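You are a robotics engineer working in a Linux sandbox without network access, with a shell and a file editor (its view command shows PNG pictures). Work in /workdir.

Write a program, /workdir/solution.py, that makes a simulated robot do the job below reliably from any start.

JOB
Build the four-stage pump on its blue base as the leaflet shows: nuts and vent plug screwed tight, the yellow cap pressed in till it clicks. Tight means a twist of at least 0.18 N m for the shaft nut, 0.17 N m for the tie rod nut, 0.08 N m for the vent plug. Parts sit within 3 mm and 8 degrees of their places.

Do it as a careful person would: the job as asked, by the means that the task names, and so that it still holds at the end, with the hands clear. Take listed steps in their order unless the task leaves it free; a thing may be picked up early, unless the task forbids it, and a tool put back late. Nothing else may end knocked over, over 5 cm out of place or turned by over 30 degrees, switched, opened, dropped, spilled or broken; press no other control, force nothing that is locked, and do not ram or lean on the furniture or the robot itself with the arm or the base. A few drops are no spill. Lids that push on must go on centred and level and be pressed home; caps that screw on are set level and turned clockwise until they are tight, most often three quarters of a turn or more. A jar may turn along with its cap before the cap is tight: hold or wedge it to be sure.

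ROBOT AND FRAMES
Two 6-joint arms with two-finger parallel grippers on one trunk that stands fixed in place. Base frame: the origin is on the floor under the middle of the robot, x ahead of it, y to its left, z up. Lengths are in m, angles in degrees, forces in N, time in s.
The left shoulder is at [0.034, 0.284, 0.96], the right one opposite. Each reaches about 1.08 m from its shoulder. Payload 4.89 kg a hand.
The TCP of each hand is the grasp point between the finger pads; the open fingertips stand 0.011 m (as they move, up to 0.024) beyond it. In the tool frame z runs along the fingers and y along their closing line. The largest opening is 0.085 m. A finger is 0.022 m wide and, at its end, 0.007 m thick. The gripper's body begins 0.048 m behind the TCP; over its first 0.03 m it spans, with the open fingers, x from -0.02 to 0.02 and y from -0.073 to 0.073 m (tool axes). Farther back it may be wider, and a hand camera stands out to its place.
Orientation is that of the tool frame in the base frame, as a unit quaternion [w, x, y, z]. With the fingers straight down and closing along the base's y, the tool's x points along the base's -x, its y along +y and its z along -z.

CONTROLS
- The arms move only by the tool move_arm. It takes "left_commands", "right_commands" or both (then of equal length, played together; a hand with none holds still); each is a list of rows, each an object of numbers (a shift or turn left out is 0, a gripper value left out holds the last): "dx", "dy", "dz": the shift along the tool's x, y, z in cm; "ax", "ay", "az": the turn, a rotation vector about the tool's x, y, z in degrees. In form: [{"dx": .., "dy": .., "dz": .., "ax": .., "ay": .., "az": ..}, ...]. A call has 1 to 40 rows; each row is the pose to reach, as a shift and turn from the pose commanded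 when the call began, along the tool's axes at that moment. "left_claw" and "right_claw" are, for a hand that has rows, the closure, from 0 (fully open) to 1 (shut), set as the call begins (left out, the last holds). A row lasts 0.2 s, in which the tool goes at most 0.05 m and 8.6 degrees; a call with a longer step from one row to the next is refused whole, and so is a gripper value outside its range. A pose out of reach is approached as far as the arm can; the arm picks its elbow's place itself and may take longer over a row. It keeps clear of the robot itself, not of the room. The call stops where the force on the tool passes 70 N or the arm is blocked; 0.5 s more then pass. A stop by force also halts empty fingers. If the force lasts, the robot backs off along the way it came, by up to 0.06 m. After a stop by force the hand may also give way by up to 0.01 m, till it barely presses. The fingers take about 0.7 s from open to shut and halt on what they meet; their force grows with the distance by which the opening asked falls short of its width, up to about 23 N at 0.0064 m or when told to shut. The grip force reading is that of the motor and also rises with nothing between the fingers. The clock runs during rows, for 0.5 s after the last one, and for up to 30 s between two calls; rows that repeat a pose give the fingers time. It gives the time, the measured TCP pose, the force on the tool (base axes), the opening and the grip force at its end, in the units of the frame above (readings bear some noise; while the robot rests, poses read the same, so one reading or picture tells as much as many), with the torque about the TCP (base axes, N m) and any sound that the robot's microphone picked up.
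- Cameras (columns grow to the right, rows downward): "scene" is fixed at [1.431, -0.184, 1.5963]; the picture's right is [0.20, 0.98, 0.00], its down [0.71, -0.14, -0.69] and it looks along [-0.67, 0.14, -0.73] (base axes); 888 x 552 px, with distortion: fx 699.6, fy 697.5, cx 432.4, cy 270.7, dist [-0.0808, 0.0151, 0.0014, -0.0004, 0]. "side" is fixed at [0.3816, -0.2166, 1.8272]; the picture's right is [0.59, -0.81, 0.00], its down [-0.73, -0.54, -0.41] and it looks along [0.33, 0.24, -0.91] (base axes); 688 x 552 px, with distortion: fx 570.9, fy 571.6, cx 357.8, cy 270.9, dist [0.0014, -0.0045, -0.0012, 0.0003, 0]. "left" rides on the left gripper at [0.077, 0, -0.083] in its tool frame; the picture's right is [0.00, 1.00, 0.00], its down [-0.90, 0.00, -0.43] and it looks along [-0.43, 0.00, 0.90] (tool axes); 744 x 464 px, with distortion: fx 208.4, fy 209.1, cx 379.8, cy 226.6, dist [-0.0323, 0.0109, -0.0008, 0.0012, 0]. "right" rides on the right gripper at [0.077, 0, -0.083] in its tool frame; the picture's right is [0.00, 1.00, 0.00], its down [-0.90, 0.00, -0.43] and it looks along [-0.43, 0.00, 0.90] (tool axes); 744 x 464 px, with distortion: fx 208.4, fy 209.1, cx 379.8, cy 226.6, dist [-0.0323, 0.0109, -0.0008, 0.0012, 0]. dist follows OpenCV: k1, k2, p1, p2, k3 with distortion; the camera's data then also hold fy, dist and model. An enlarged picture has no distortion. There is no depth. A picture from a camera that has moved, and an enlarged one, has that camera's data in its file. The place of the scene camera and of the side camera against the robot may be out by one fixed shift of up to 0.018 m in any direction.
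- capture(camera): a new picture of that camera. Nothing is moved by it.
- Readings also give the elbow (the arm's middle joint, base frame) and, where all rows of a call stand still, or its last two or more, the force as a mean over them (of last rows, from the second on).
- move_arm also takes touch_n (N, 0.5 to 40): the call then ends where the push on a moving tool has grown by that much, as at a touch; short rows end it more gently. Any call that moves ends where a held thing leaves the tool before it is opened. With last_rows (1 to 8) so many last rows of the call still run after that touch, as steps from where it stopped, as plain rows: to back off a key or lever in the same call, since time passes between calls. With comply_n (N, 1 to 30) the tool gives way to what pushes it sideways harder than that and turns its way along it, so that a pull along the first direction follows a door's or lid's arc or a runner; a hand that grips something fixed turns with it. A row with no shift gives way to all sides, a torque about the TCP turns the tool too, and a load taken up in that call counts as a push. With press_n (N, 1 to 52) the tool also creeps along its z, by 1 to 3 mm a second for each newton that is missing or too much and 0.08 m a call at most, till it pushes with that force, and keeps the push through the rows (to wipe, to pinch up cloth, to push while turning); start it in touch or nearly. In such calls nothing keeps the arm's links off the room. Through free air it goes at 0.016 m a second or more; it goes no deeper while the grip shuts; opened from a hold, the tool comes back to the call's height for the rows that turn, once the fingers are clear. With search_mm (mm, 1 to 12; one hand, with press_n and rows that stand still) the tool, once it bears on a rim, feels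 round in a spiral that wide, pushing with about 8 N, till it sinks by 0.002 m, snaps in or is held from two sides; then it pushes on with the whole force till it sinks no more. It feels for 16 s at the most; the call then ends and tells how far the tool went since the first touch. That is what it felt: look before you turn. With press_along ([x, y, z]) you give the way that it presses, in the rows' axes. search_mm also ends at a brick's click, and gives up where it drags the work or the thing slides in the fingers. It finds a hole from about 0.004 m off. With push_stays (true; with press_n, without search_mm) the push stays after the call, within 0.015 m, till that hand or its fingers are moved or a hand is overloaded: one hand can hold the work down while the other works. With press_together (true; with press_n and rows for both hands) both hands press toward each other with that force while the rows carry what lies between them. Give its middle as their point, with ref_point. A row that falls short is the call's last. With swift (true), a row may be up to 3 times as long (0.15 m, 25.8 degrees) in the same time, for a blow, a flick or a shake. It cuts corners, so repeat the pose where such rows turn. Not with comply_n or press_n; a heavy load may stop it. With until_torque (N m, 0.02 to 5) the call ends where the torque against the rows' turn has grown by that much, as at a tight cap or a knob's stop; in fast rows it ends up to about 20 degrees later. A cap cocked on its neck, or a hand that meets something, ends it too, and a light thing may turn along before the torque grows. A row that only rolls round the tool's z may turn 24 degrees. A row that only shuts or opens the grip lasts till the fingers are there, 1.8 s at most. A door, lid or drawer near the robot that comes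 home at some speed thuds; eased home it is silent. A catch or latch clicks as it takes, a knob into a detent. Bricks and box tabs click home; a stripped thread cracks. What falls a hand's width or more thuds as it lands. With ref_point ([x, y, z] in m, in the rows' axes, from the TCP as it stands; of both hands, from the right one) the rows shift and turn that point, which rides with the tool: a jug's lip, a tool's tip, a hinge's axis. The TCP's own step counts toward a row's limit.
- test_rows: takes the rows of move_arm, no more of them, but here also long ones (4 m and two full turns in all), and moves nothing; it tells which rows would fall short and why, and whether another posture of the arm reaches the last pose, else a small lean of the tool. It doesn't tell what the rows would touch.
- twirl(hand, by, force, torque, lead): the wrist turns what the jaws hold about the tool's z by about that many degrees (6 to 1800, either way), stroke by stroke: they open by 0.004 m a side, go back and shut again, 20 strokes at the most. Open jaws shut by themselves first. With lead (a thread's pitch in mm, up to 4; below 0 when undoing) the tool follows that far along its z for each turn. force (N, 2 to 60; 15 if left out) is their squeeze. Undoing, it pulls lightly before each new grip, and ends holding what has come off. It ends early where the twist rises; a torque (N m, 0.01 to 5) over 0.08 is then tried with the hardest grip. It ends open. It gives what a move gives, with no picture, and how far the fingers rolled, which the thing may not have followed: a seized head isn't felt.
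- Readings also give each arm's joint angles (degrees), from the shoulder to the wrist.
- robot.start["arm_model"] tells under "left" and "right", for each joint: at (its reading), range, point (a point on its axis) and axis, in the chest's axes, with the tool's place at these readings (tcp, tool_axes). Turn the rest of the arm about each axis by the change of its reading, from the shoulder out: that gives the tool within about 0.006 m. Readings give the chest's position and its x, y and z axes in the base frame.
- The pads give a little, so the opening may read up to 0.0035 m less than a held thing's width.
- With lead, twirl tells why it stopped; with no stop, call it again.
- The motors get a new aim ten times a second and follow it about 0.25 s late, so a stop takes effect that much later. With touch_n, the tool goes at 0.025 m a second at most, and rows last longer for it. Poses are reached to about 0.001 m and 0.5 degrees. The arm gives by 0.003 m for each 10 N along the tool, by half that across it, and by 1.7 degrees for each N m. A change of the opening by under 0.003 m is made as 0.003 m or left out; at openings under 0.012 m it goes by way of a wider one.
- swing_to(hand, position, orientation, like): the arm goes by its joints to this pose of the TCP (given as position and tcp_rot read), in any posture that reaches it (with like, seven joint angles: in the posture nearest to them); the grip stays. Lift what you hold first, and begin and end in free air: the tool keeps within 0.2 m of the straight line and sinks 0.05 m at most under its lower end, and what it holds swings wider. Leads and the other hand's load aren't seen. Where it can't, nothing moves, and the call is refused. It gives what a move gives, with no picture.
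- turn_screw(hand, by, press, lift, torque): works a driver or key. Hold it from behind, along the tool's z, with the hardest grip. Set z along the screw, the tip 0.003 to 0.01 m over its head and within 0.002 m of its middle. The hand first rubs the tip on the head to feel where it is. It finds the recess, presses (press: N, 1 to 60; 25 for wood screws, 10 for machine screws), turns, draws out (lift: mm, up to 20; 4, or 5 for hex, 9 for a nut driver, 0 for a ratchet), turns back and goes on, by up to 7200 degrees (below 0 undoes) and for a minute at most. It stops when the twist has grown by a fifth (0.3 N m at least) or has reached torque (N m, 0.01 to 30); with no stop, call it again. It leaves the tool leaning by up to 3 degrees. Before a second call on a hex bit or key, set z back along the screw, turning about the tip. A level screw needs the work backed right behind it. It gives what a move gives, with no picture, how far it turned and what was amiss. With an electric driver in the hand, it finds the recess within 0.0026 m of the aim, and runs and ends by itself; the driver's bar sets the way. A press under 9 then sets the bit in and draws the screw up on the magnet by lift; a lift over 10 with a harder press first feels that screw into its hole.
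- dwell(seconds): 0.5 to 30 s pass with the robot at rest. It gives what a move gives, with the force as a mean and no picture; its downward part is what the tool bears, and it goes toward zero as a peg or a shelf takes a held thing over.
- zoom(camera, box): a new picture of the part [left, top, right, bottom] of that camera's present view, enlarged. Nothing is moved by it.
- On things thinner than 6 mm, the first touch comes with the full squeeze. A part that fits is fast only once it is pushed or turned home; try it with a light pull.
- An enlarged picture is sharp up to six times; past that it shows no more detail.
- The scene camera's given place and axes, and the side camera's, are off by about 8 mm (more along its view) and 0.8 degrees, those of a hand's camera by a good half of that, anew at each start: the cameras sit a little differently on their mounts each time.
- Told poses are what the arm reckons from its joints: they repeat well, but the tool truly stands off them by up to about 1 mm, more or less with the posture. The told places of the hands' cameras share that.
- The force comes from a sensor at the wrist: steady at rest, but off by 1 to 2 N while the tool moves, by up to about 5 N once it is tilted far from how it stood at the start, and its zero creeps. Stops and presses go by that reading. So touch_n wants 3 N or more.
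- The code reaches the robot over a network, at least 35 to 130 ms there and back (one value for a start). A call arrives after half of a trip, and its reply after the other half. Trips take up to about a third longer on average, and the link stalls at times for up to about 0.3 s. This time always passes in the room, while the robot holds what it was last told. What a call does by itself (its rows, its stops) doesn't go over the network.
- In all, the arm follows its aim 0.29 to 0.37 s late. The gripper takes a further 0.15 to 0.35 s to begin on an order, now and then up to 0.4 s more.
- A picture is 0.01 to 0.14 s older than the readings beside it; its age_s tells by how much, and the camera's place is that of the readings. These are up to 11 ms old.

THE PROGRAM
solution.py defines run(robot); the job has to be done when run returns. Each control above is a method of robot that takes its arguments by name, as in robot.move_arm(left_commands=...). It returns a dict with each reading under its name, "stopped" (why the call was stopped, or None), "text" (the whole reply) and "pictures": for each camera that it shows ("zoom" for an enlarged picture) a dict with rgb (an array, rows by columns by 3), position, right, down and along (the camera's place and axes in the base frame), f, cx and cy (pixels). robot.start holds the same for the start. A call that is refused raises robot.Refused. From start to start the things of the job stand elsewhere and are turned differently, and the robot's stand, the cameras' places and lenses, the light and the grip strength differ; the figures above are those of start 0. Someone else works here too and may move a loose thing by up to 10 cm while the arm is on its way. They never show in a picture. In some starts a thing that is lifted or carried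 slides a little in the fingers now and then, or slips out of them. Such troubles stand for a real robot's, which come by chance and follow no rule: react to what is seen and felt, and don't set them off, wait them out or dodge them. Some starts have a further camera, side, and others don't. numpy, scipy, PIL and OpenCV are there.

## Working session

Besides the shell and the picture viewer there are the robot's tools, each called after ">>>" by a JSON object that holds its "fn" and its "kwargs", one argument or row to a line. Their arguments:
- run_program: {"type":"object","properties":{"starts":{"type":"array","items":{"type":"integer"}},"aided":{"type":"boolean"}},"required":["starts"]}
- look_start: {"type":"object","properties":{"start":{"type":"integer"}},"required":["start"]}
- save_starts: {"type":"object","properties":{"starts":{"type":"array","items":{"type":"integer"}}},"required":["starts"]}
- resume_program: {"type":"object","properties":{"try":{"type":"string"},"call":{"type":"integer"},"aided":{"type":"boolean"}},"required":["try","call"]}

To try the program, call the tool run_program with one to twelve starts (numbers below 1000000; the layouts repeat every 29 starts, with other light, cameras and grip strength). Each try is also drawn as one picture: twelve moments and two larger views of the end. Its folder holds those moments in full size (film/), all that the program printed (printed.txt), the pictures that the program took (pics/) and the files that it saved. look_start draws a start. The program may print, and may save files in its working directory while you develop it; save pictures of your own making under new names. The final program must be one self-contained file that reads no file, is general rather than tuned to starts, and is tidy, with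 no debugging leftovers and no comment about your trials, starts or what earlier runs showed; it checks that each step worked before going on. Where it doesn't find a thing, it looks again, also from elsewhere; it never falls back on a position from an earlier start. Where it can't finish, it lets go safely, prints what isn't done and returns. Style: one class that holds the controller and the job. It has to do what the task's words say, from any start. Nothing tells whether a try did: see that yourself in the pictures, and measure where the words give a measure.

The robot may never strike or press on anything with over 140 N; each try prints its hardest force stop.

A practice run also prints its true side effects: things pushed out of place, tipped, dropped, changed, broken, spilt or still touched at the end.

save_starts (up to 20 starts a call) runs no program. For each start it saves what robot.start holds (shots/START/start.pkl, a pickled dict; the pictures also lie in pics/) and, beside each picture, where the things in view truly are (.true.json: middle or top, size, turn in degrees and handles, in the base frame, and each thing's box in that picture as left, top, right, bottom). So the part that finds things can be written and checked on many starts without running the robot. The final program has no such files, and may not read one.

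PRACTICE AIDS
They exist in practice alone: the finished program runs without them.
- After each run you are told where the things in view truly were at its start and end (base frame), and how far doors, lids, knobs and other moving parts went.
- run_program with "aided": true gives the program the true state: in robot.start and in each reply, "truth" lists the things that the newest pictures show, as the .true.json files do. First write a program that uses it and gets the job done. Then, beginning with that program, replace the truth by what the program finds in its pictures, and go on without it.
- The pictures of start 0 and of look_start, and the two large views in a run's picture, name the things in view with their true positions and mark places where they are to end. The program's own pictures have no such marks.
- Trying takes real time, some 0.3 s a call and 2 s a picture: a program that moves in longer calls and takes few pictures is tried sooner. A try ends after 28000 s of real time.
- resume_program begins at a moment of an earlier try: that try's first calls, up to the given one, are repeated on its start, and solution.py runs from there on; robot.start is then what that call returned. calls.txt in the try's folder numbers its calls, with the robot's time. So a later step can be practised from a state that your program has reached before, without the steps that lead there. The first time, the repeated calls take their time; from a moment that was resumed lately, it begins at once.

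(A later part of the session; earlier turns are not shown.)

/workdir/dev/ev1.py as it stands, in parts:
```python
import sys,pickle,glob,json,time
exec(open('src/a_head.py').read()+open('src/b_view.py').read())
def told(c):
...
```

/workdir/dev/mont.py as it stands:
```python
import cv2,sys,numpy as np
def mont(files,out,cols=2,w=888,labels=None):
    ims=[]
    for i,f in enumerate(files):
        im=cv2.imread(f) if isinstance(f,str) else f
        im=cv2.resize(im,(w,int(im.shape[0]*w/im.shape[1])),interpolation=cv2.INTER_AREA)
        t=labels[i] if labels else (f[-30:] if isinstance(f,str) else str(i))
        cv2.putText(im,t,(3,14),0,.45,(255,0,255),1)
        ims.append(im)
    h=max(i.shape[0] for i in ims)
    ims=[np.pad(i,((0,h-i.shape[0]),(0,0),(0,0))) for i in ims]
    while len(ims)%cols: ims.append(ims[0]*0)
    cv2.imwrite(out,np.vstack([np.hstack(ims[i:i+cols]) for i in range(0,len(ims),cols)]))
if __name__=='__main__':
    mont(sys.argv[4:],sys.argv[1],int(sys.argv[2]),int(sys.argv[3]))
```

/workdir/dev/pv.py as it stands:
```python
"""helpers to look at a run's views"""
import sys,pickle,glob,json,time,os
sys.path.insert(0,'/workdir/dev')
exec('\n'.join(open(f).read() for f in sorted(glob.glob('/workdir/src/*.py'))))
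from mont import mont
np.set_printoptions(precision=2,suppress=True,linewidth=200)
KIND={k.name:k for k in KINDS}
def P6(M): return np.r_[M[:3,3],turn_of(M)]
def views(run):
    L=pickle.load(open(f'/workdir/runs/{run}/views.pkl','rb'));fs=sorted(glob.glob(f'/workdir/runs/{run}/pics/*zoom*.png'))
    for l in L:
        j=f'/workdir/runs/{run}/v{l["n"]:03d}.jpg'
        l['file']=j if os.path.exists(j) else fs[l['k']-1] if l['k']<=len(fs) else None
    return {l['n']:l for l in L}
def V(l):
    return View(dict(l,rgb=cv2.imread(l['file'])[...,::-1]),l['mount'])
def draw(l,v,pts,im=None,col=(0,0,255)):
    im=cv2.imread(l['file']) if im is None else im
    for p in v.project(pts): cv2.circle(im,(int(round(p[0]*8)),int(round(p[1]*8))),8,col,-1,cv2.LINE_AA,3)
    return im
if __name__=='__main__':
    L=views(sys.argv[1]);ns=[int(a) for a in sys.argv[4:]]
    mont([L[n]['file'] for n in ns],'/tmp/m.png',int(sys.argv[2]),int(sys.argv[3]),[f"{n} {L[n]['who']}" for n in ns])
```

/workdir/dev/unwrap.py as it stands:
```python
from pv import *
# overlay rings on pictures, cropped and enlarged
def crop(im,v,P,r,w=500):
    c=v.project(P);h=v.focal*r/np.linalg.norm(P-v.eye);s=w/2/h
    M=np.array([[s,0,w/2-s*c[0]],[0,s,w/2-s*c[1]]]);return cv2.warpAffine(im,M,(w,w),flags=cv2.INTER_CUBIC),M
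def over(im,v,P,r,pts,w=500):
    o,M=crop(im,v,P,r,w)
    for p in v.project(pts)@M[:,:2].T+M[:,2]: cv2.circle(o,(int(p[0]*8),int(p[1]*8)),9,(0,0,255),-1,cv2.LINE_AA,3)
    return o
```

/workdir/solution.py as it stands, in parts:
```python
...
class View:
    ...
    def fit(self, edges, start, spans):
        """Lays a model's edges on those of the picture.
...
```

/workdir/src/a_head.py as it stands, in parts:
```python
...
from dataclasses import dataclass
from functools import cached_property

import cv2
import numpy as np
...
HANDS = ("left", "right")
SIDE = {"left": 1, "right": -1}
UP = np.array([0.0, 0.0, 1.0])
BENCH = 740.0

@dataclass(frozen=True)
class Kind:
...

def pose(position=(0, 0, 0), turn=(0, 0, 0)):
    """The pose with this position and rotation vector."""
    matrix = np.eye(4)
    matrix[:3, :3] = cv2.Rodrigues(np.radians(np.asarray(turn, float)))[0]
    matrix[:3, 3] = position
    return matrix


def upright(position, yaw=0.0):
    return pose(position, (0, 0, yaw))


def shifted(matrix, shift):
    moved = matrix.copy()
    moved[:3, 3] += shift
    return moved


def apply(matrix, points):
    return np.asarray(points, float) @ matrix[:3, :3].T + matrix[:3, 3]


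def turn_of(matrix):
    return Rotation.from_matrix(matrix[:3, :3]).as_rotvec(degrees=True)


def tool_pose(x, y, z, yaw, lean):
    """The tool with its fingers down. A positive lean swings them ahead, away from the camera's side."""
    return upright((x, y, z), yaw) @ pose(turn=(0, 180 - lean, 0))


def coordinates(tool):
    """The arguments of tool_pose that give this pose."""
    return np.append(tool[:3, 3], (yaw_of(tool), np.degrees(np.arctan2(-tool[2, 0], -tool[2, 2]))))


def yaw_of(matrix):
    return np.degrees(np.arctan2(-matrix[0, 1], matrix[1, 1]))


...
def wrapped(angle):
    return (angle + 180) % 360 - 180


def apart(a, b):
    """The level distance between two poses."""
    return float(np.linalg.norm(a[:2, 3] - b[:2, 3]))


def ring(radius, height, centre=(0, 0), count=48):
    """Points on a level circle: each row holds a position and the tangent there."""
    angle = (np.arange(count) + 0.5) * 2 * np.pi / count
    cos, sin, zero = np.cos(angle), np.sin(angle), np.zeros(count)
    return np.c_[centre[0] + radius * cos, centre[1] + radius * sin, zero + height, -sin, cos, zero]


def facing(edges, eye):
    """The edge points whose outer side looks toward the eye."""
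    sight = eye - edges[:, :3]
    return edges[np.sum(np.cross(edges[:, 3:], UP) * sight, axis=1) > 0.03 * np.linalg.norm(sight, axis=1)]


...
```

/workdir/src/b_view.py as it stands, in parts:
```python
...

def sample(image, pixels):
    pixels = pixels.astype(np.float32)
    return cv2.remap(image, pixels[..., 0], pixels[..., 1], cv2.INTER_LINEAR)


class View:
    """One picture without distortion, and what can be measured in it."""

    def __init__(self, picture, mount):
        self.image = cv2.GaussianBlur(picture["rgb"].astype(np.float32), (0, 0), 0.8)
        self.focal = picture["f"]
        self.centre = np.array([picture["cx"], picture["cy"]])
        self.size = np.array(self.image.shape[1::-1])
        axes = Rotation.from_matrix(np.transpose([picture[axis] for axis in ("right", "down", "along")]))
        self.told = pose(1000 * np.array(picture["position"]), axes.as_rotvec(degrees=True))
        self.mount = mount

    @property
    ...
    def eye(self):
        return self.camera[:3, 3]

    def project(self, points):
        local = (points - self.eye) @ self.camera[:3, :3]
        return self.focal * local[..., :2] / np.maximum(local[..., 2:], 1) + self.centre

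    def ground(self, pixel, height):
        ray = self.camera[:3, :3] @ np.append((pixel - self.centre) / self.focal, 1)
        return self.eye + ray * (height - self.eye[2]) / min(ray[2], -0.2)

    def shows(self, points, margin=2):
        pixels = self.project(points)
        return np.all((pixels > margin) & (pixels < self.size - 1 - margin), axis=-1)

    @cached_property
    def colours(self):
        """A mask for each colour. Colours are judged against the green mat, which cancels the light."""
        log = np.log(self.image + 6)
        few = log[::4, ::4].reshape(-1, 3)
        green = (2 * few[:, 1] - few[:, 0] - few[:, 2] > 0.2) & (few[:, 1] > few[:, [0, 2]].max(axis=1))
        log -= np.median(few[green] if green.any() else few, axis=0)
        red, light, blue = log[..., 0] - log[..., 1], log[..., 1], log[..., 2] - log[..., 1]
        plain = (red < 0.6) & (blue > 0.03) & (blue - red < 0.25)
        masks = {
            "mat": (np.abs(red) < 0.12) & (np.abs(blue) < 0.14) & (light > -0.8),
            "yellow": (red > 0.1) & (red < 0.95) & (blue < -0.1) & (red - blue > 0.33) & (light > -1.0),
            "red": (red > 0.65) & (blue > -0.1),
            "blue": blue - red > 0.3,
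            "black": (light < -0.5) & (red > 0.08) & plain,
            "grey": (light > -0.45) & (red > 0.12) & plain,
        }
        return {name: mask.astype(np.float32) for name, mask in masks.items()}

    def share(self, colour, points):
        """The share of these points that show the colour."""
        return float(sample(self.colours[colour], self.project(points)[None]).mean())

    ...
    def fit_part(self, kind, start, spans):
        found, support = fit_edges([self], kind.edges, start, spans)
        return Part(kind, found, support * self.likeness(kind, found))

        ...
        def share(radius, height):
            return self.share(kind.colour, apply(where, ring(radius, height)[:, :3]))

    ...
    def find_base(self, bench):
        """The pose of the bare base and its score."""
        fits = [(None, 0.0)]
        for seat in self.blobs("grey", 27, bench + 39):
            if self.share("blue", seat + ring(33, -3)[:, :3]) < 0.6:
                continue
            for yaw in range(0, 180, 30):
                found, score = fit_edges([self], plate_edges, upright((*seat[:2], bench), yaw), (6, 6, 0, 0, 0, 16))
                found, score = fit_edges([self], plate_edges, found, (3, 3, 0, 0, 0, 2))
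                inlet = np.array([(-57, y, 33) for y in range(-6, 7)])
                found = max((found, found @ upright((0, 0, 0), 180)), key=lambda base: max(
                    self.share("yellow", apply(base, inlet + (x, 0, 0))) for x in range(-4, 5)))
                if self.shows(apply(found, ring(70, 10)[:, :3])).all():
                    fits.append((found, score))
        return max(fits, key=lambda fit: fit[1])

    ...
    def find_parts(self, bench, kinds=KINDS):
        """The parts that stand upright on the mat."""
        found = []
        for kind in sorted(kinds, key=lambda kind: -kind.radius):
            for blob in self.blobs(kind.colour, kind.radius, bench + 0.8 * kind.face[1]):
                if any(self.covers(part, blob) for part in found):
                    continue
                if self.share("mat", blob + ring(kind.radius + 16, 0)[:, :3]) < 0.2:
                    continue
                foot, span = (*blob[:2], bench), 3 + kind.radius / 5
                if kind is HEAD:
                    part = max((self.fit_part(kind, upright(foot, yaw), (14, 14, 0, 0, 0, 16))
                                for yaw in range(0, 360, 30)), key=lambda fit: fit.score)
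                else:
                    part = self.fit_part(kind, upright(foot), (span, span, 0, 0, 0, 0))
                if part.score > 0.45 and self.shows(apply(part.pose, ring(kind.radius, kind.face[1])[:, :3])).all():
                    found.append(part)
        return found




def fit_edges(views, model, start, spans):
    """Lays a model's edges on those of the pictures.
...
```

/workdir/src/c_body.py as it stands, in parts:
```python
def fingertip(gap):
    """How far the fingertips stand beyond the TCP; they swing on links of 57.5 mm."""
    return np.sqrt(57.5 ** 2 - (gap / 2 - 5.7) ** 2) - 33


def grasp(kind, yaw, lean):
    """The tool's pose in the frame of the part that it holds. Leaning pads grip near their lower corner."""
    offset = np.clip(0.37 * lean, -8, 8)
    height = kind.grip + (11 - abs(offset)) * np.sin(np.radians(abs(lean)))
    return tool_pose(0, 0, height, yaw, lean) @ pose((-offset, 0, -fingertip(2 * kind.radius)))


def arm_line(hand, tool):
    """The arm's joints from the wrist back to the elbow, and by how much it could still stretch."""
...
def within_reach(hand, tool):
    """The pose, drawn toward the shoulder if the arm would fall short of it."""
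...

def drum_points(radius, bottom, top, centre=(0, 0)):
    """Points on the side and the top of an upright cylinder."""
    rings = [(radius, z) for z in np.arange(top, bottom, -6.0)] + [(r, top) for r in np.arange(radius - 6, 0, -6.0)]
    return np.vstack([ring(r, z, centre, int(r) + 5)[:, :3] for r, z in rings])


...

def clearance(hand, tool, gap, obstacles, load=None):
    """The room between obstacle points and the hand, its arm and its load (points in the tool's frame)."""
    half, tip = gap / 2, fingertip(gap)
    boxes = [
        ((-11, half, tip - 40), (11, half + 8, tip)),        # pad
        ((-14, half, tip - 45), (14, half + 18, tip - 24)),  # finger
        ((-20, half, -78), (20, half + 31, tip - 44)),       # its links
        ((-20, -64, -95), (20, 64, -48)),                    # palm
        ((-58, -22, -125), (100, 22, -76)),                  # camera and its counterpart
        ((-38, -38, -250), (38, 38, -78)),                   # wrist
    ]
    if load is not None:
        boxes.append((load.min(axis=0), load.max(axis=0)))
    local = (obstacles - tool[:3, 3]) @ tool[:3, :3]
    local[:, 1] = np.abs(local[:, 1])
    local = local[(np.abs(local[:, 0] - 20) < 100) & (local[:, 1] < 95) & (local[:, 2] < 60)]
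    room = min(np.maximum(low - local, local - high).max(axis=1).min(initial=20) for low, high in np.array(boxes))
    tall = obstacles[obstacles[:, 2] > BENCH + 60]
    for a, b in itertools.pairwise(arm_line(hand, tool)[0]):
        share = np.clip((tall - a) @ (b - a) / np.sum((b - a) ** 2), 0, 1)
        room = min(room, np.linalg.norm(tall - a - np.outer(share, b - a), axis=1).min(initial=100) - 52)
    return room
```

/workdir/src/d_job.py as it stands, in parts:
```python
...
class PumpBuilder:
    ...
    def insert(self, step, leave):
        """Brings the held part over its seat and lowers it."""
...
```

View /tmp/m.png

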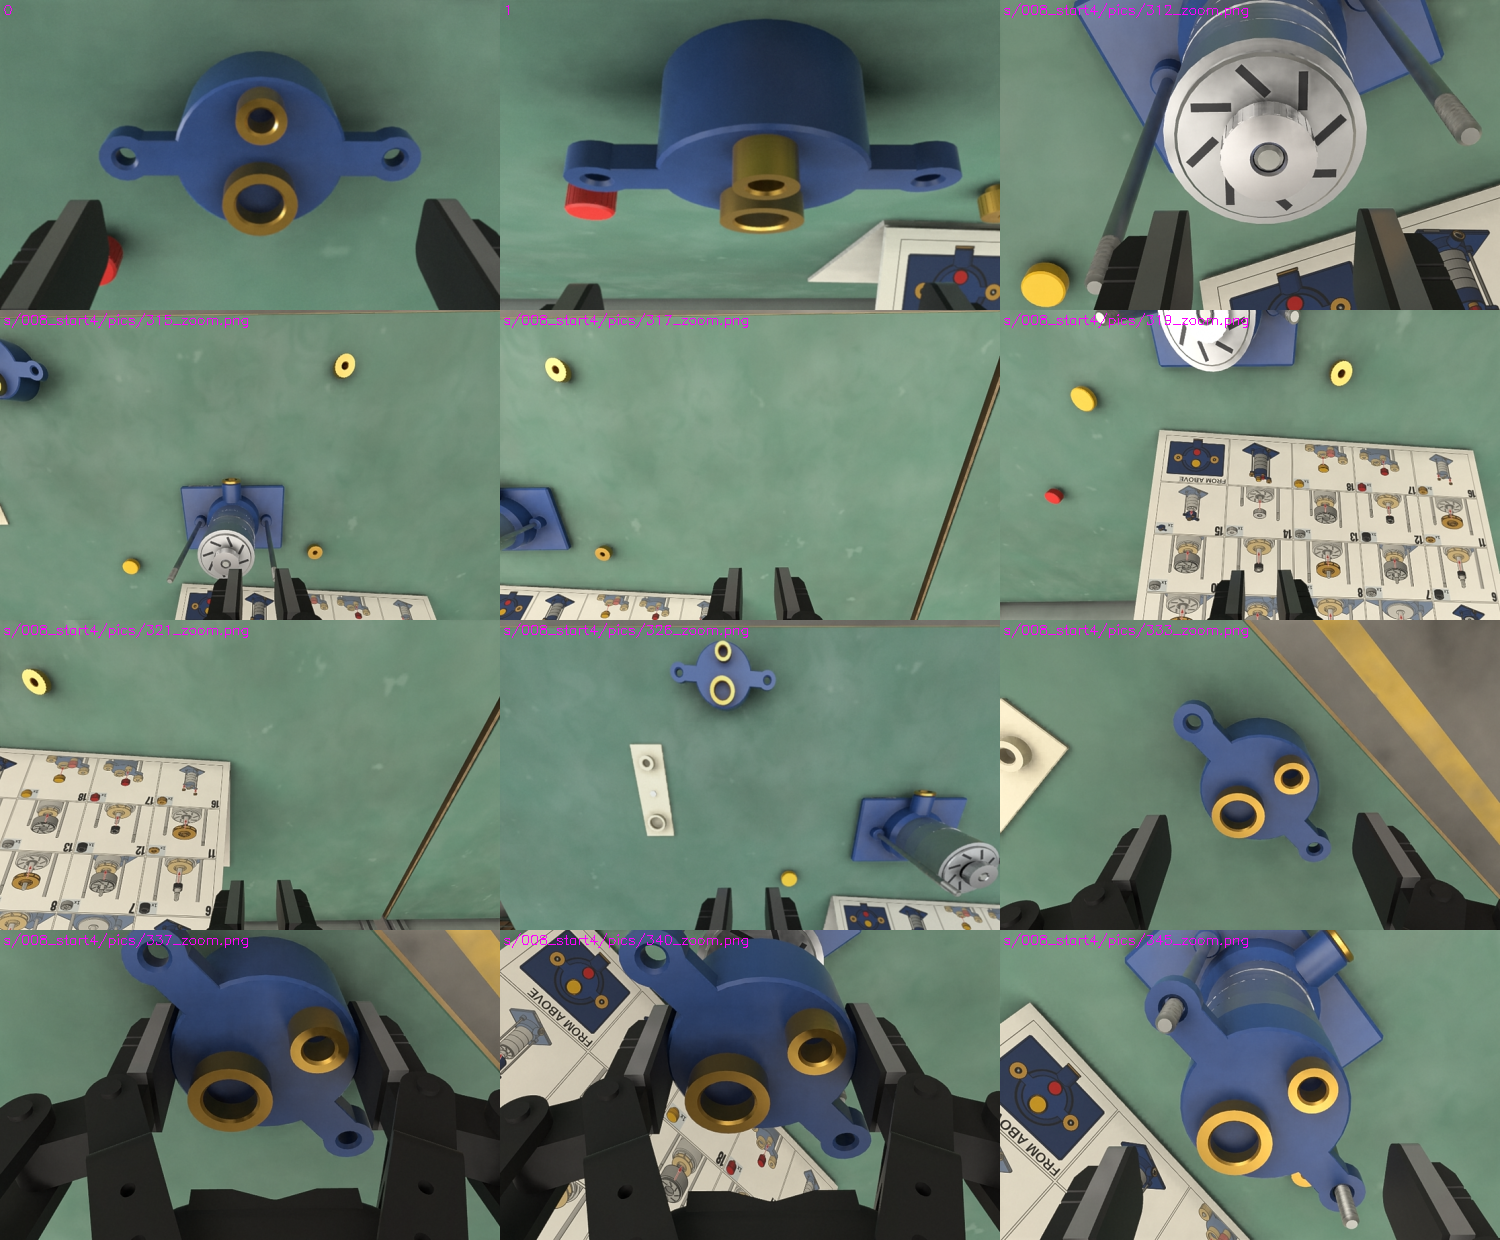

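```bash
cd /workdir; python3 - <<'E'
import sys;sys.path.insert(0,'/workdir/dev')
from unwrap import *
L=views('008_start4')
def rect(n,M,z,hx,hy,s,grid=10):
    v=V(L[n]);im=cv2.imread(L[n]['file'])
    g=np.stack(np.meshgrid(np.arange(-hx,hx,1/s),np.arange(-hy,hy,1/s),[z],indexing='ij'),-1)[:,:,0]
    o=sample(im,v.project(apply(M,g)));return o,(lambda p:(int((p[1]+hy)*s*8),int((p[0]+hx)*s*8)))
ims=[]
b=upright((835.15,100.55,739.28))
for n,z in((53,10),(56,0)):
    o,f=rect(n,b,z,58,84,4.4)
    for x in np.arange(-47,48,4):
        for y in(-72,72): cv2.circle(o,f((x,y)),8,(0,0,255),-1,16,3)
    for y in np.arange(-72,73,4):
        for x in(-47,47): cv2.circle(o,f((x,y)),8,(0,0,255),-1,16,3)
    ims.append(o)
h=shifted(b,126*UP)
for z,rs in((30,[(30,(0,0)),(9,(0,47)),(9,(0,-47)),(4.5,(0,47)),(4.5,(0,-47))]),(40,[(8,(-19,0))])):
    o,f=rect(301,h,z,42,61,6.1)
    for r,c in rs:
        for p in ring(r,0,c,24): cv2.circle(o,f(p),9,(0,0,255),-1,16,3)
    ims.append(o)
mont(ims,'/tmp/m.png',2,744)
v=V(L[301])
for nm,r,z,c in(('vent',8,40,(-19,0)),('port',13,38,(14,0)),('port',12,38,(14,0)),('port',12.5,38,(14,0))):
    f,s=fit_edges([v,V(L[323]),V(L[349])][:1],lambda e:ring(r,z,c),h,(3,3,0,0,0,0));print(nm,r,f[:3,3]-h[:3,3],s)
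E
```

```text
vent 8 [0.58 0.05 0.  ] 1.0
port 13 [0.54 0.06 0.  ] 1.0
port 12 [-2.9  -3.53  0.  ] 0.7291666666666666
port 12.5 [-0.03 -0.1   0.  ] 0.4583333333333333
```

View /tmp/m.png

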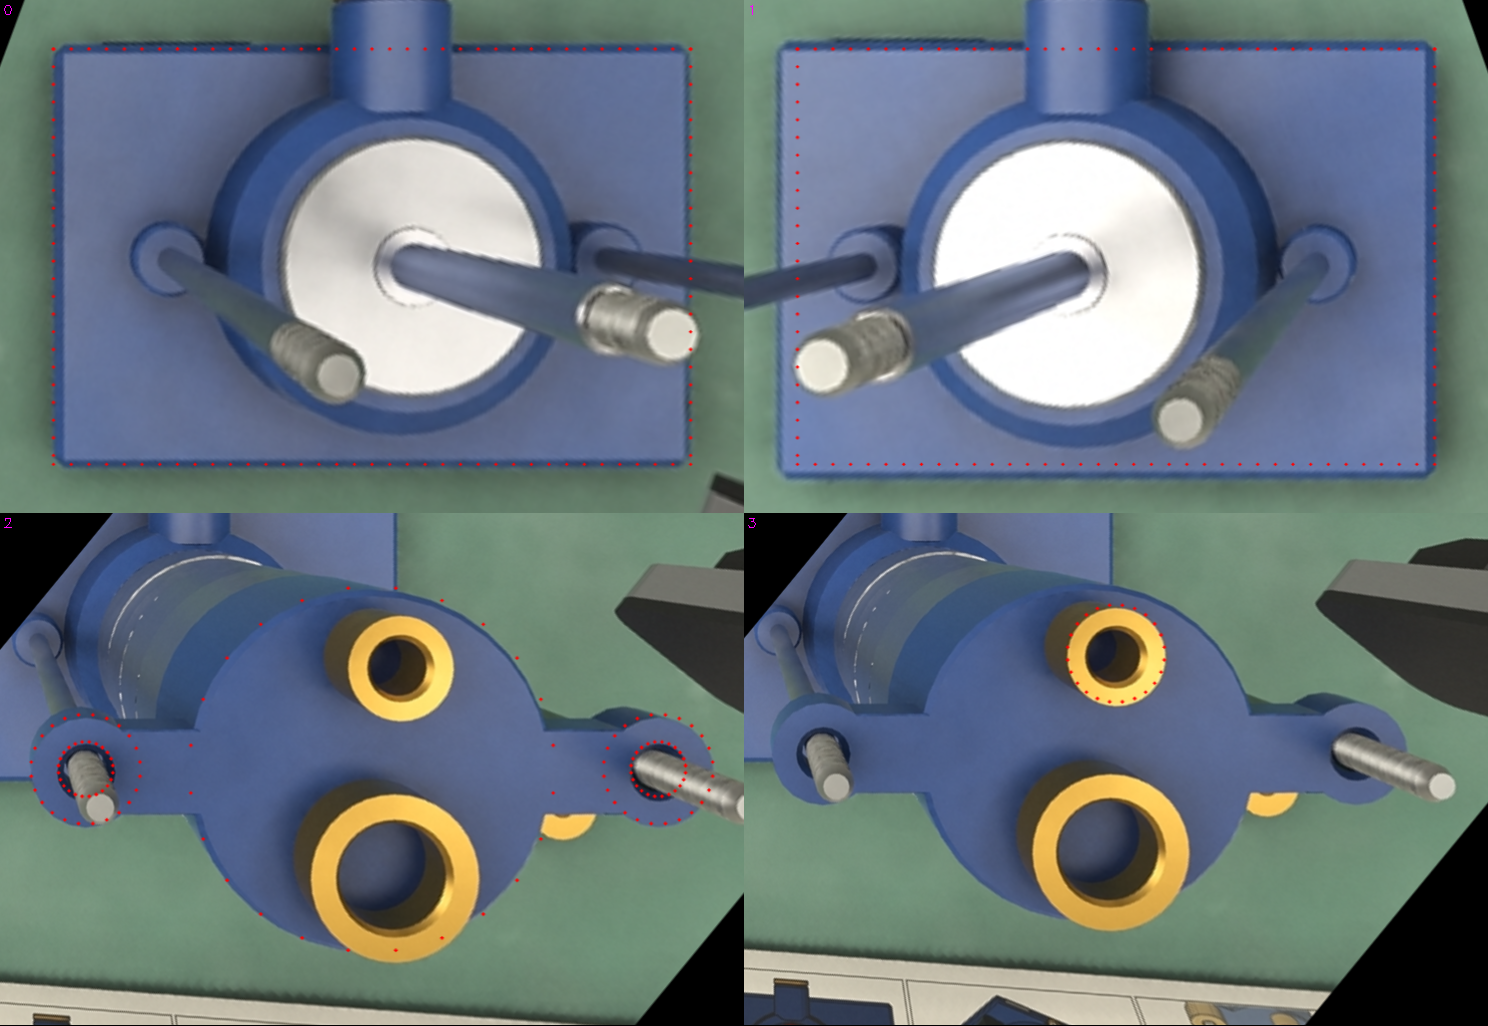

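```bash
cd /workdir; ls runs/002_start0/pics runs/003_start0/pics | grep zoom.png | tr '\n' ' '; python3 dev/mont.py /tmp/m.png 5 300 $(ls runs/002_start0/pics/*zoom.png runs/003_start0/pics/*zoom.png | head -20)
```

```text
001_zoom.png 002_zoom.png 003_zoom.png 004_zoom.png 005_zoom.png 006_zoom.png 007_zoom.png 008_zoom.png 005_zoom.png 006_zoom.png 009_zoom.png 010_zoom.png 012_zoom.png 013_zoom.png 017_zoom.png 019_zoom.png 023_zoom.png 024_zoom.png 025_zoom.png 027_zoom.png 028_zoom.png 029_zoom.png 032_zoom.png 033_zoom.png 034_zoom.png 
```

View /tmp/m.png

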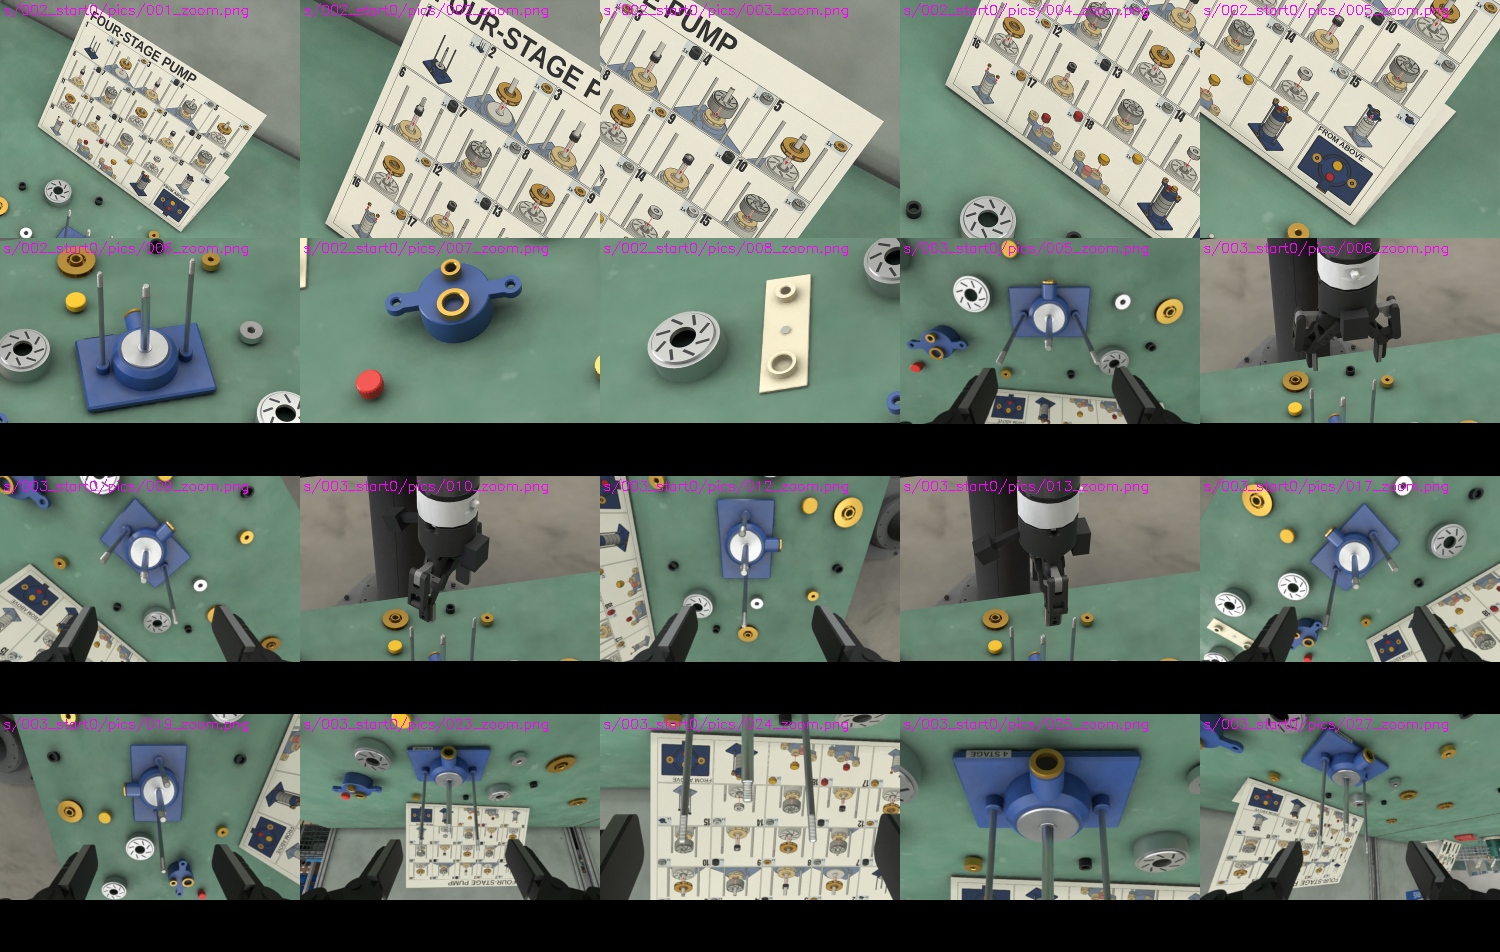

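```bash
cd /workdir; python3 - <<'E'
s=open('src/a_head.py').read()
head=s[:s.index('@dataclass(frozen=True)')]
helpers=s[s.index('def pose('):s.index('def facing(')]
open('src/a_head.py','w').write(head+'# Poses\n\n'+helpers+'''def flanks(radius, bottom, top, centre, eye):
    """Points on the two outlines of an upright cylinder as the eye sees it, in the form of ring."""
    sight = eye - (centre[0], centre[1], top)
    across = np.cross(sight, UP)
    count = int((top - bottom) * np.linalg.norm(across) / np.linalg.norm(sight) / 1.2)
    across *= radius / np.linalg.norm(across)
    return np.reshape([(*(centre[:2] + side * across[:2]), z, *UP)
                       for side in (1, -1) for z in np.linspace(bottom, top, count + 2)[1:-1]], (-1, 6))
''')
E
cat > src/a_parts.py <<'E'
# The parts

class Drum(NamedTuple):
    """An upright cylinder."""
    radius: float
    bottom: float
    top: float
    centre: tuple = (0, 0)

    def points(self):
        """Points on its side and its top."""
        rings = [(self.radius, z) for z in np.arange(self.top, self.bottom, -6.0)]
        rings += [(radius, self.top) for radius in np.arange(self.radius - 6, 0, -6.0)]
        return np.vstack([ring(radius, z, self.centre, int(radius) + 5)[:, :3] for radius, z in rings])

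    def holds(self, points, margin=0.0):
        return ((np.linalg.norm(points[..., :2] - self.centre[:2], axis=-1) < self.radius + margin)
                & (points[..., 2] > self.bottom - margin) & (points[..., 2] < self.top + margin))


def unhidden(edges, drums, eye):
    """The edge points whose line of sight passes through none of the drums."""
    sight = eye - edges[:, None, :3]
    rays = edges[:, None, :3] + sight / np.linalg.norm(sight, axis=2, keepdims=True) * np.geomspace(1, 70, 20)[:, None]
    return edges[~np.any([drum.holds(rays, -0.3) for drum in drums], axis=(0, 2))]


@dataclass(frozen=True)
class Kind:
    """The look and the measures of one kind of part."""
    name: str
    colour: str
    grip: float   # height of the fingertips over the part's foot when it is held
    face: tuple   # (radius, height) of a ring on the top face that shows the colour
    drums: tuple  # what the part is made up of, the gripped drum first
    rims: tuple   # its round edges, as arguments of ring

    @property
    def radius(self):
        return self.drums[0].radius

    @property
    def height(self):
        return max(drum.top for drum in self.drums)

    @cached_property
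    def points(self):
        return np.vstack([drum.points() for drum in self.drums])

    def edges(self, eye):
        """The edges that show from the eye, both in the part's frame."""
        edges = [ring(*rim) for rim in self.rims] + [flanks(*drum, eye) for drum in self.drums]
        return unhidden(np.vstack(edges), self.drums, eye)


@dataclass(eq=False)
class Part:
    kind: Kind
    pose: np.ndarray
    score: float = 1.0  # how well the pictures bear it out


@dataclass(frozen=True)
class Step:
    """The fitting of one part."""
    kind: Kind
    seat: tuple          # where its foot ends, in the base's frame
    entry: float         # the height of its foot as it begins to go on or in
    rest: float = 0.0    # how far over the seat it comes to rest until it is screwed or pressed
    pitch: float = 0.0
    torque: float = 0.0  # N m


# The base's frame has its origin on the bench under the shaft, and the inlet toward -x.
PLATE = (48.0, 72.0, 10.0)
RODS = ((0, 47), (0, -47))
ROD_TOP = 174.0
SHAFT_TOP = 144.0
HEAD_SEAT = 126.0
POSTS = (Drum(5, 44, 127), Drum(4, 128, SHAFT_TOP), *(Drum(3, 25, ROD_TOP, rod) for rod in RODS))
VENT = Drum(8, 30, 40, (-18.7, 0))
PORT = Drum(13, 30, 38, (14.3, 0))

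IMPELLER = Kind("impeller", "yellow", 1.0, (18, 7.3), (Drum(23.5, 0, 7.3), Drum(8, 7, 11)),
                ((23.5, 0), (23.5, 7.3), (12, 7.3), (8, 11)))
SLEEVE = Kind("sleeve", "black", 1.2, (6.8, 11), (Drum(8.5, 0, 11),), ((8.5, 0), (8.5, 11)))
CHAMBER = Kind("chamber", "grey", 9.0, (24.5, 25), (Drum(30, 0, 22), Drum(26, 21, 25)),
               ((30, 0), (30, 22), (11, 25)))
SHAFT_NUT = Kind("shaft nut", "grey", 5.5, (9, 14), (Drum(13, 4, 14), Drum(8, 0, 5)),
                 ((13.1, 4), (13.1, 14), (5.1, 14)))
HEAD = Kind("discharge head", "blue", 10.0, (26, 30),
            (Drum(30, 0, 30), VENT, PORT, *(Drum(9, 22, 30, rod) for rod in RODS)),
            ((30, 0), (30, 29.7), (8, 40, VENT.centre), (13, 38, PORT.centre),
             *((radius, 30, rod, 24) for rod in RODS for radius in (4.5, 9))))
ROD_NUT = Kind("tie rod nut", "yellow", 3.0, (7.5, 14), (Drum(11, 4, 14), Drum(7, 0, 5)),
               ((11.2, 4), (11.1, 14), (4.1, 14)))
PLUG = Kind("vent plug", "red", 9.0, (6, 19), (Drum(10, 7, 19), Drum(4, 0, 8)), ((10.2, 7), (10.1, 18.3)))
CAP = Kind("cap", "yellow", 7.0, (7, 15), (Drum(12, 6, 15), Drum(8, 0, 7)), ((12, 6), (12, 14.3)))
KINDS = (CHAMBER, HEAD, IMPELLER, SHAFT_NUT, CAP, ROD_NUT, PLUG, SLEEVE)

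STEPS = (
    *(Step(kind, (0, 0, height + 22 * stage), SHAFT_TOP) for stage in range(4)
      for kind, height in ((IMPELLER, 42.0), (SLEEVE, 53.0), (CHAMBER, 38.0))),
    Step(SHAFT_NUT, (0, 0, 130.0), SHAFT_TOP, 7.0, 1.25, 0.18),
    Step(HEAD, (0, 0, HEAD_SEAT), ROD_TOP - 22),
    *(Step(ROD_NUT, (*rod, HEAD_SEAT + 30), ROD_TOP, 6.0, 1.0, 0.17) for rod in RODS),
    Step(PLUG, (*VENT.centre, HEAD_SEAT + VENT.top - 7), HEAD_SEAT + VENT.top, 3.0, 1.0, 0.08),
    Step(CAP, (*PORT.centre, HEAD_SEAT + PORT.top - 6), HEAD_SEAT + PORT.top, 1.5),
)


def plate_edges(eye):
    """The outline of the base's plate and the rim of its bare seat."""
    x, y, z = PLATE
    corners = np.array([(x, -y, z - 2), (x, y, z - 2), (-x, y, z - 2), (-x, -y, z - 2)])
    edges = [ring(26, 40, count=96)]
    for a, b in zip(corners, np.roll(corners, -1, axis=0)):
        side = np.c_[np.linspace(a, b, 26)[1:-1], np.tile((b - a) / np.linalg.norm(b - a), (24, 1))]
        if np.cross(b - a, UP) @ (eye - a) > 0:
            side[:, 2] = 2
        edges.append(side)
    return np.vstack(edges)


def base_edges(eye):
    """The same, with the shaft and the tie rods."""
    tips = [ring(3, SHAFT_TOP, count=24)] + [ring(2.2, ROD_TOP, rod, 24) for rod in RODS]
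    return np.vstack([plate_edges(eye)] + tips + [flanks(*post, eye) for post in POSTS])


def base_points():
    plate = list(itertools.product(np.linspace(-1, 1, 14), np.linspace(-1, 1, 21), [1])) * np.array(PLATE)
    return np.vstack([plate] + [drum.points() for drum in (Drum(37, 10, 38), Drum(14, 10, 38, (-48, 0)), *POSTS)])
E
mv src/a_parts.py src/a_kinds.py
python3 - <<'E'
s=open('/workdir/src/a_head.py').read()
s=s.replace('from functools import cached_property\n','from functools import cached_property\nfrom typing import NamedTuple\n')
open('/workdir/src/a_head.py','w').write(s)
s=open('/workdir/src/c_body.py').read()
a=s.index('def drum_points'); b=s.index('def clearance')
s='# The arms\n\n'+s[:a]+'''def hand_boxes(gap):
    """Boxes round the hand, in the tool's frame. Those of a finger stand for its mirror image too."""
    half, tip = gap / 2, fingertip(gap)
    return [
        ((-11, half, tip - 40), (11, half + 8, tip)),        # pad
        ((-14, half, tip - 45), (14, half + 18, tip - 24)),  # finger
        ((-20, half, -78), (20, half + 31, tip - 44)),       # its links
        ((-20, -64, -95), (20, 64, -48)),                    # palm
        ((-58, -22, -125), (100, 22, -76)),                  # camera and its counterpart
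        ((-38, -38, -250), (38, 38, -78)),                   # wrist
    ]


'''+s[b:]
a=s.index('    half, tip',s.index('def clearance')); b=s.index('    if load is not None')
s=s[:a]+'    boxes = hand_boxes(gap)\n'+s[b:]
open('/workdir/src/c_body.py','w').write(s)
s=open('/workdir/src/b_view.py').read()
s='# Pictures\n\n'+s[s.index('def sample'):]
s=s.replace('def __init__(self, picture, mount):','def __init__(self, picture, mount, tool, gap):').replace('        self.mount = mount\n','        self.mount, self.tool, self.gap = mount, tool, gap\n')
s=s.replace('''    def shows(self, points, margin=2):
        pixels = self.project(points)
        return np.all((pixels > margin) & (pixels < self.size - 1 - margin), axis=-1)
''','''    @cached_property
    def open(self):
        """A mask of what the fingers leave in view."""
        mask = np.pad(np.ones(self.size[::-1] - 6, np.float32), 3)
        for box, side in itertools.product(hand_boxes(self.gap)[:3], (1, -1)):
            corners = self.project(apply(self.tool, np.array(list(itertools.product(*zip(*box)))) * (1, side, 1)))
            cv2.fillConvexPoly(mask, cv2.convexHull(corners.astype(np.int32)), 0)
        return mask

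    def shows(self, points):
        return sample(self.open, self.project(points)[None])[0] > 0.5
''')
s=s.replace('mask.astype(np.float32) for name','mask * self.open for name')
s=s.replace('''        """The share of these points that show the colour."""
        return float(sample(self.colours[colour], self.project(points)[None]).mean())''','''        """The share of these points, as far as they are in view, that show the colour."""
        return float(sample(self.colours[colour], self.project(points)[None]).sum()
                     / max(self.shows(points).sum(), len(points) / 2))''')
s=s.replace('for kind in sorted(kinds, key=lambda kind: -kind.radius):','for kind in kinds:')
s=s.replace('kind.face[1])[:, :3])).all():\n                    found','kind.face[1])[:, :3])).mean() > 0.8:\n                    found').replace('ring(70, 10)[:, :3])).all()','ring(70, 10)[:, :3])).mean() > 0.9')
open('/workdir/src/b_view.py','w').write(s)
E
mv src/c_body.py src/b_body.py; mv src/b_view.py src/c_view.py
cat > dev/ev5.py <<'E'
from pv import *
from collections import defaultdict
def truth(i):
    th={}
    for f in glob.glob(f'/workdir/shots/{i}/pics/*.true.json'):
        for t in json.load(open(f))['things']: th[tuple(t['centre'])]=t
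    return list(th.values())
def tcp(c):
    h=c['cam'];q=c['st'][h+'_tcp_rot'];return pose(np.array(c['st'][h+'_position'])*1e3,Rotation.from_quat(q[1:]+q[:1]).as_rotvec(degrees=True))
def V7(c): return View(c,np.eye(4),tcp(c),c['st'][c['cam']+'_finger_gap']*1e3)
if __name__=='__main__':
  G=defaultdict(list);F=defaultdict(list);M=defaultdict(list);t0=time.time();n=0
  for i in (0,3,5,8,11,12,16,18):
    T=truth(i);bs=[]
    for j,c in enumerate(pickle.load(open(f'runs/007_start{i}/shots.pkl','rb'))):
        if c['tag']!='survey':continue
        v=V7(c);ps=v.find_parts(740);n+=1
        b,s=v.find_base(740)
        if b is not None: bs.append((*b[:2,3].round().tolist(),round(yaw_of(b)),round(s,2)))
        for p in ps:
            t=min(T,key=lambda t:np.linalg.norm(np.array(t['centre'][:2])*1e3-p.pose[:2,3])); d=np.linalg.norm(np.array(t['centre'][:2])*1e3-p.pose[:2,3])
            if d<20 and p.kind.name in t['name']: G[p.kind.name].append(p.score)
            elif d>20 and p.kind in(CAP,PLUG): G[p.kind.name].append(p.score)
            else: F[p.kind.name,t['name'] if d<35 else '-'].append(p.score)
        for t in T:
            P=np.array(t['centre'])*1e3
            if v.shows(P+ring(t['size'][0]*500+10,0)[:,:3]).all() and not any(p.kind.name in t['name'] and np.linalg.norm(P[:2]-p.pose[:2,3])<20 for p in ps): M[t['name']].append((i,j))
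    print(i,bs)
  for k,x in G.items():print('good',k,len(x),np.percentile(x,[0,10,50,100]).round(2))
  for k,x in F.items():print('false',k,len(x),np.percentile(x,[0,50,90,100]).round(2))
  print(dict(M),(time.time()-t0)/n)
E
sed -i "s/\[...,::-1\]),l\['mount'\])/[...,::-1]),l['mount'],l['tool'],l['gap'])/" dev/pv.py
cat > src/d_job.py <<'E'
# The job

CELL = 4.0
GRID = np.mgrid[500:1400:CELL, -900:900:CELL, BENCH:BENCH + 1].transpose(1, 2, 3, 0)[:, :, 0]
YAWS = range(-130, 131, 10)
LEANS = (0, 2, 4, 7, 10, 14, 18, 22, 26, 30, 34, 38, 42)
PLAY = 14.0    # by how much the fingers open wider than a loose part
SNUG = 8.0     # the same, for a part on the pump
NARROW = 17.0  # the opening of a hand that only looks or feels
CARRY = 50.0   # fingertips and loads travel this high, over the tallest loose part
STROKE = 330.0  # how far the wrist turns between two grips


class Hitch(Exception):
    """Something did not go as planned, and the step has to be taken up again."""


class Slip(Hitch):
    """The part has left the fingers."""


class Plan(NamedTuple):
    """One carry: the tool's poses at its two ends."""
    hand: str
    part: Part
    take: np.ndarray
    leave: np.ndarray


class PumpBuilder:
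    """Controls the robot and does the job. One hand works at a time, while the other is parked."""

    def __init__(self, robot):
        self.robot = robot
        self.readings = dict(robot.start)
        self.lenses = {name: (picture["f"], (picture["cx"], picture["cy"]), np.array(picture["rgb"].shape[1::-1]))
                       for name, picture in robot.start["pictures"].items()}
        self.hand = HANDS[1]
        self.aims = {hand: self.measured(hand) for hand in HANDS}  # the poses last commanded
        self.grips = {hand: [] for hand in HANDS}                  # readings of each tool from its told camera
        self.mounts = {hand: np.eye(4) for hand in HANDS}          # each camera's true pose from its told one
        self.benches = dict.fromkeys(HANDS, BENCH)                 # the bench's height, as each arm reckons it
        self.bases = {}                                            # the base's pose, likewise
        self.mat = np.zeros(GRID.shape[:2], bool)
        self.fixtures = np.zeros((0, 3))                           # points on all that is fixed to the bench
        self.loose, self.fitted = [], []
        self.held = None                                           # its pose is in the tool's frame

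    @property
    def aim(self):
        return self.aims[self.hand]

    @property
    def bench(self):
        return self.benches[self.hand]

    @property
    def base(self):
        return self.bases[self.hand]

    @property
    def gap(self):
        return 1000 * self.readings[f"{self.hand}_finger_gap"]

    @property
    def force(self):
        return np.array(self.readings[f"{self.hand}_force"])

    def measured(self, hand=None):
        hand = hand or self.hand
        turn = Rotation.from_quat(np.roll(self.readings[f"{hand}_tcp_rot"], -1)).as_rotvec(degrees=True)
        return pose(1000 * np.array(self.readings[f"{hand}_position"]), turn)

    # Moving

    def call(self, control, **arguments):
        reply = getattr(self.robot, control)(**arguments)
        self.readings.update(reply)
        return reply

    def send(self, rows, gap=None, **options):
        """Plays rows of shifts and turns on the working hand. Returns whether a touch or a twist ended them."""
        options[f"{self.hand}_commands"] = [dict(zip(("dx", "dy", "dz", "ax", "ay", "az"), row))
                                            for row in np.divide(rows, (10, 10, 10, 1, 1, 1)).tolist()]
        if gap is not None:
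            options[f"{self.hand}_claw"] = float(np.clip(1 - gap / 85, 0, 1))
        stopped = self.call("move_arm", **options)["stopped"] or ""
        start, end, now = self.aim, self.aim @ pose(rows[-1][:3], rows[-1][3:]), self.measured()
        if "on the row's line" in stopped:
            way = end[:3, 3] - start[:3, 3]
            end = shifted(end, way * ((now - end)[:3, 3] @ way) / (way @ way))
        miss = np.linalg.inv(end) @ now
        astray = np.linalg.norm(miss[:3, 3]) > 5
        # Readings scatter round the commanded pose, so that is taken to lie halfway to them.
        self.aims[self.hand] = now if astray or "measured one" in stopped else end @ pose(miss[:3, 3] / 2,
                                                                                         turn_of(miss) / 2)
        if self.held and ("left the tool" in stopped or self.gap < 3):
            raise Slip("it slipped out of the fingers")
        if "asked" in stopped:
            return True
        if stopped or "out of reach" in self.readings["text"] and astray:
            raise Hitch(stopped or "the arm fell short")
        return False

    def move(self, *goals, stride=45.0, **options):
        """Moves the working hand through the goals. Returns whether a touch ended the move."""
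        way = []
        for a, b in itertools.pairwise(map(coordinates, (self.aim, *goals))):
            count = int(max(np.linalg.norm(b[:3] - a[:3]) / stride, np.linalg.norm(b[3:] - a[3:]) / 8)) + 1
            way += [tool_pose(*point) for point in np.linspace(a, b, count + 1)[1:]]
        while way:
            steps = (np.linalg.inv(self.aim) @ tool for tool in way[:40])
            rows = list(itertools.takewhile(lambda row: np.linalg.norm(row[3:]) < 165,
                                            (np.append(step[:3, 3], turn_of(step)) for step in steps)))
            if self.send(rows, **options):
                return True
            del way[:len(rows)]
        return False

    def grip(self, gap):
        self.send(np.zeros((1, 6)), gap)

    def roll(self, angle, position, stride=23.9, **options):
        """Turns the hand clockwise round its own axis while it goes to the position."""
        end = np.append(apply(np.linalg.inv(self.aim), position), (0, 0, angle))
        return self.send(np.linspace(0, end, int(abs(angle) / stride) + 2)[1:], **options)

    def route(self, goal, via, obstacles):
        """Poses that lead to the goal by way of a point, high enough to clear everything, and their cost."""
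        start, end = coordinates(self.aim), coordinates(goal)
        line = [start]
        for a, b in itertools.pairwise((start, np.append(via, (start + end)[2:] / 2), end)):
            count = int(max(np.linalg.norm(b[:2] - a[:2]) / 22, np.linalg.norm(b[3:] - a[3:]) / 7.5)) + 1
            line += list(np.linspace(a, b, count + 1)[1:])
        load = self.held and apply(self.held.pose, self.held.kind.points)
        lowest = self.bench + CARRY + fingertip(self.gap) + (self.held.kind.grip if self.held else 0)
        heights, cost = [], 0.0
        for x, y, z, yaw, lean in line:
            if self.held:
                z = end[2] if np.hypot(*(self.base[:2, 3] - (x, y))) < 110 else lowest
                cost += 40 * np.any(np.hypot(*(obstacles[:, :2] - (x, y)).T) < self.held.kind.radius + 12)
            for z in max(z, lowest) + np.arange(0, 200, 12):
                tool = within_reach(self.hand, tool_pose(x, y, z, yaw, lean))
                if clearance(self.hand, tool, self.gap, obstacles, load) > 6:
                    break
            else:
                cost += 1e4
            heights.append(z)
        heights = maximum_filter1d(heights, 3)
        heights = np.minimum(np.maximum.accumulate(heights), np.maximum.accumulate(heights[::-1])[::-1])
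        poses = [within_reach(self.hand, tool_pose(x, y, z, yaw, lean))
                 for (x, y, _, yaw, lean), z in zip(line, heights)] + [goal]
        cost += sum(np.linalg.norm(a[:3, 3] - b[:3, 3]) for a, b in itertools.pairwise([self.aim] + poses))
        return cost, poses

    def travel(self, goal, gap=None):
        """Takes the hand to a pose over the bench. Loads are carried low, and over bare mat where that is near."""
        goal, obstacles = within_reach(self.hand, goal), self.obstacles()
        middle = (self.aim[:2, 3] + goal[:2, 3]) / 2
        routes = [self.route(goal, middle, obstacles)]
        if apart(self.aim, goal) > 100 and (self.held or routes[0][0] > 1e4):
            spots = self.free_spots(40)
            vias = {tuple(spots[np.hypot(*(spots - middle - shift).T).argmin()])
                    for shift in itertools.product((-160, -70, 0, 70), (-80, 0, 80)) if len(spots)}
            routes += [self.route(goal, via, obstacles) for via in vias]
        self.move(*min(routes, key=lambda route: route[0])[1])
        if gap is not None and abs(gap - self.gap) > 3:
            self.grip(gap)

    def park(self):
        self.travel(tool_pose(560, 520 * SIDE[self.hand], 1020, 0, 0))

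    def use(self, hand):
        if hand != self.hand:
            self.park()
            self.hand = hand

    # Looking

    def look(self, point, radius):
        """An enlarged picture, by the working hand's camera, of what lies within the radius of the point."""
        camera = self.measured() @ pose((77, 0, -83), (0, -25.5, 0)) @ pose(turn=(0, 0, 90))
        local = apply(np.linalg.inv(camera), point)
        focal, centre, size = self.lenses[self.hand]
        half = size * np.clip(focal * radius / local[2] / size[1], 0.085, 0.27)
        middle = np.clip(focal * local[:2] / local[2] + centre, half, size - half)
        reply = self.call("zoom", camera=self.hand, box=[int(edge) for edge in (*(middle - half), *(middle + half))])
        view = View(reply["pictures"]["zoom"], self.mounts[self.hand], self.measured(), self.gap)
        # The camera's pose is told with less noise than the tool's, so the tool is placed by the camera.
        self.grips[self.hand].append(np.linalg.inv(view.told) @ view.tool)
        view.tool = view.told @ np.mean(self.grips[self.hand], axis=0)
        return view

    def overlook(self, x, y, yaw=0.0):
        """A wide picture of the bench round a point, from high up."""
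        point = np.array([x, y, self.bench])
        for lean in range(0, 45, 5):
            tool = tool_pose(*point, yaw, lean) @ pose((0, 0, -270 / np.cos(np.radians(lean))))
            if arm_line(self.hand, tool)[1] > 0:
                break
        self.travel(tool, NARROW)
        return self.look(point, 220)

    def note(self, view):
        """Brings the list of loose parts up to date with a picture. Returns the parts found in it."""
        def gone(part):
            return view.share("mat", apply(part.pose, ring(*part.kind.face)[:, :3])) > 0.7

        self.loose = [part for part in self.loose if not gone(part)]
        found = []
        for part in view.find_parts(self.bench):
            if np.all(np.abs(apply(np.linalg.inv(self.base), part.pose[:3, 3])) < np.add(PLATE, 6)):
                continue
            rivals = [other for other in self.loose
                      if apart(other.pose, part.pose) < 0.8 * (other.kind.radius + part.kind.radius)]
            if all(other.kind is part.kind or other.score < part.score for other in rivals):
                part.score = max(other.score for other in rivals + [part])
                self.loose = [other for other in self.loose if other not in rivals] + [part]
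                found.append(part)
        return found

    def survey(self):
        """Looks over the bench with both hands: calibrates their cameras and finds the base and the parts."""
        views = {}
        for hand in HANDS:
            self.use(hand)
            views[hand] = [self.overlook(x, y * SIDE[hand], yaw * SIDE[hand]) for x, y, yaw in (
                (760, 300, 80), (760, 470, 0), (990, 440, 0), (990, 150, 0), (760, 130, 0), (760, 300, -80))]
            self.calibrate(views[hand])
        base, score = max((view.find_base(self.bench) for view in sum(views.values(), [])), key=lambda fit: fit[1])
        if score < 0.4:
            raise Hitch("the base is not to be seen")
        self.bases = dict.fromkeys(HANDS, base)
        self.chart(sum(views.values(), []))
        for hand in reversed(HANDS):
            self.use(hand)
            self.feel_bench()
            self.calibrate(views[hand] + self.close_views())
            self.measure_base()

    def calibrate(self, views):
        """Finds the camera's true place on the hand, from parts that show in several pictures."""
        marks, sightings = [], []
        for view in views:
            for part in view.find_parts(self.bench):
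                if part.score > 0.6:
                    marks.append(part)
                    mark = next(number for number, other in enumerate(marks)
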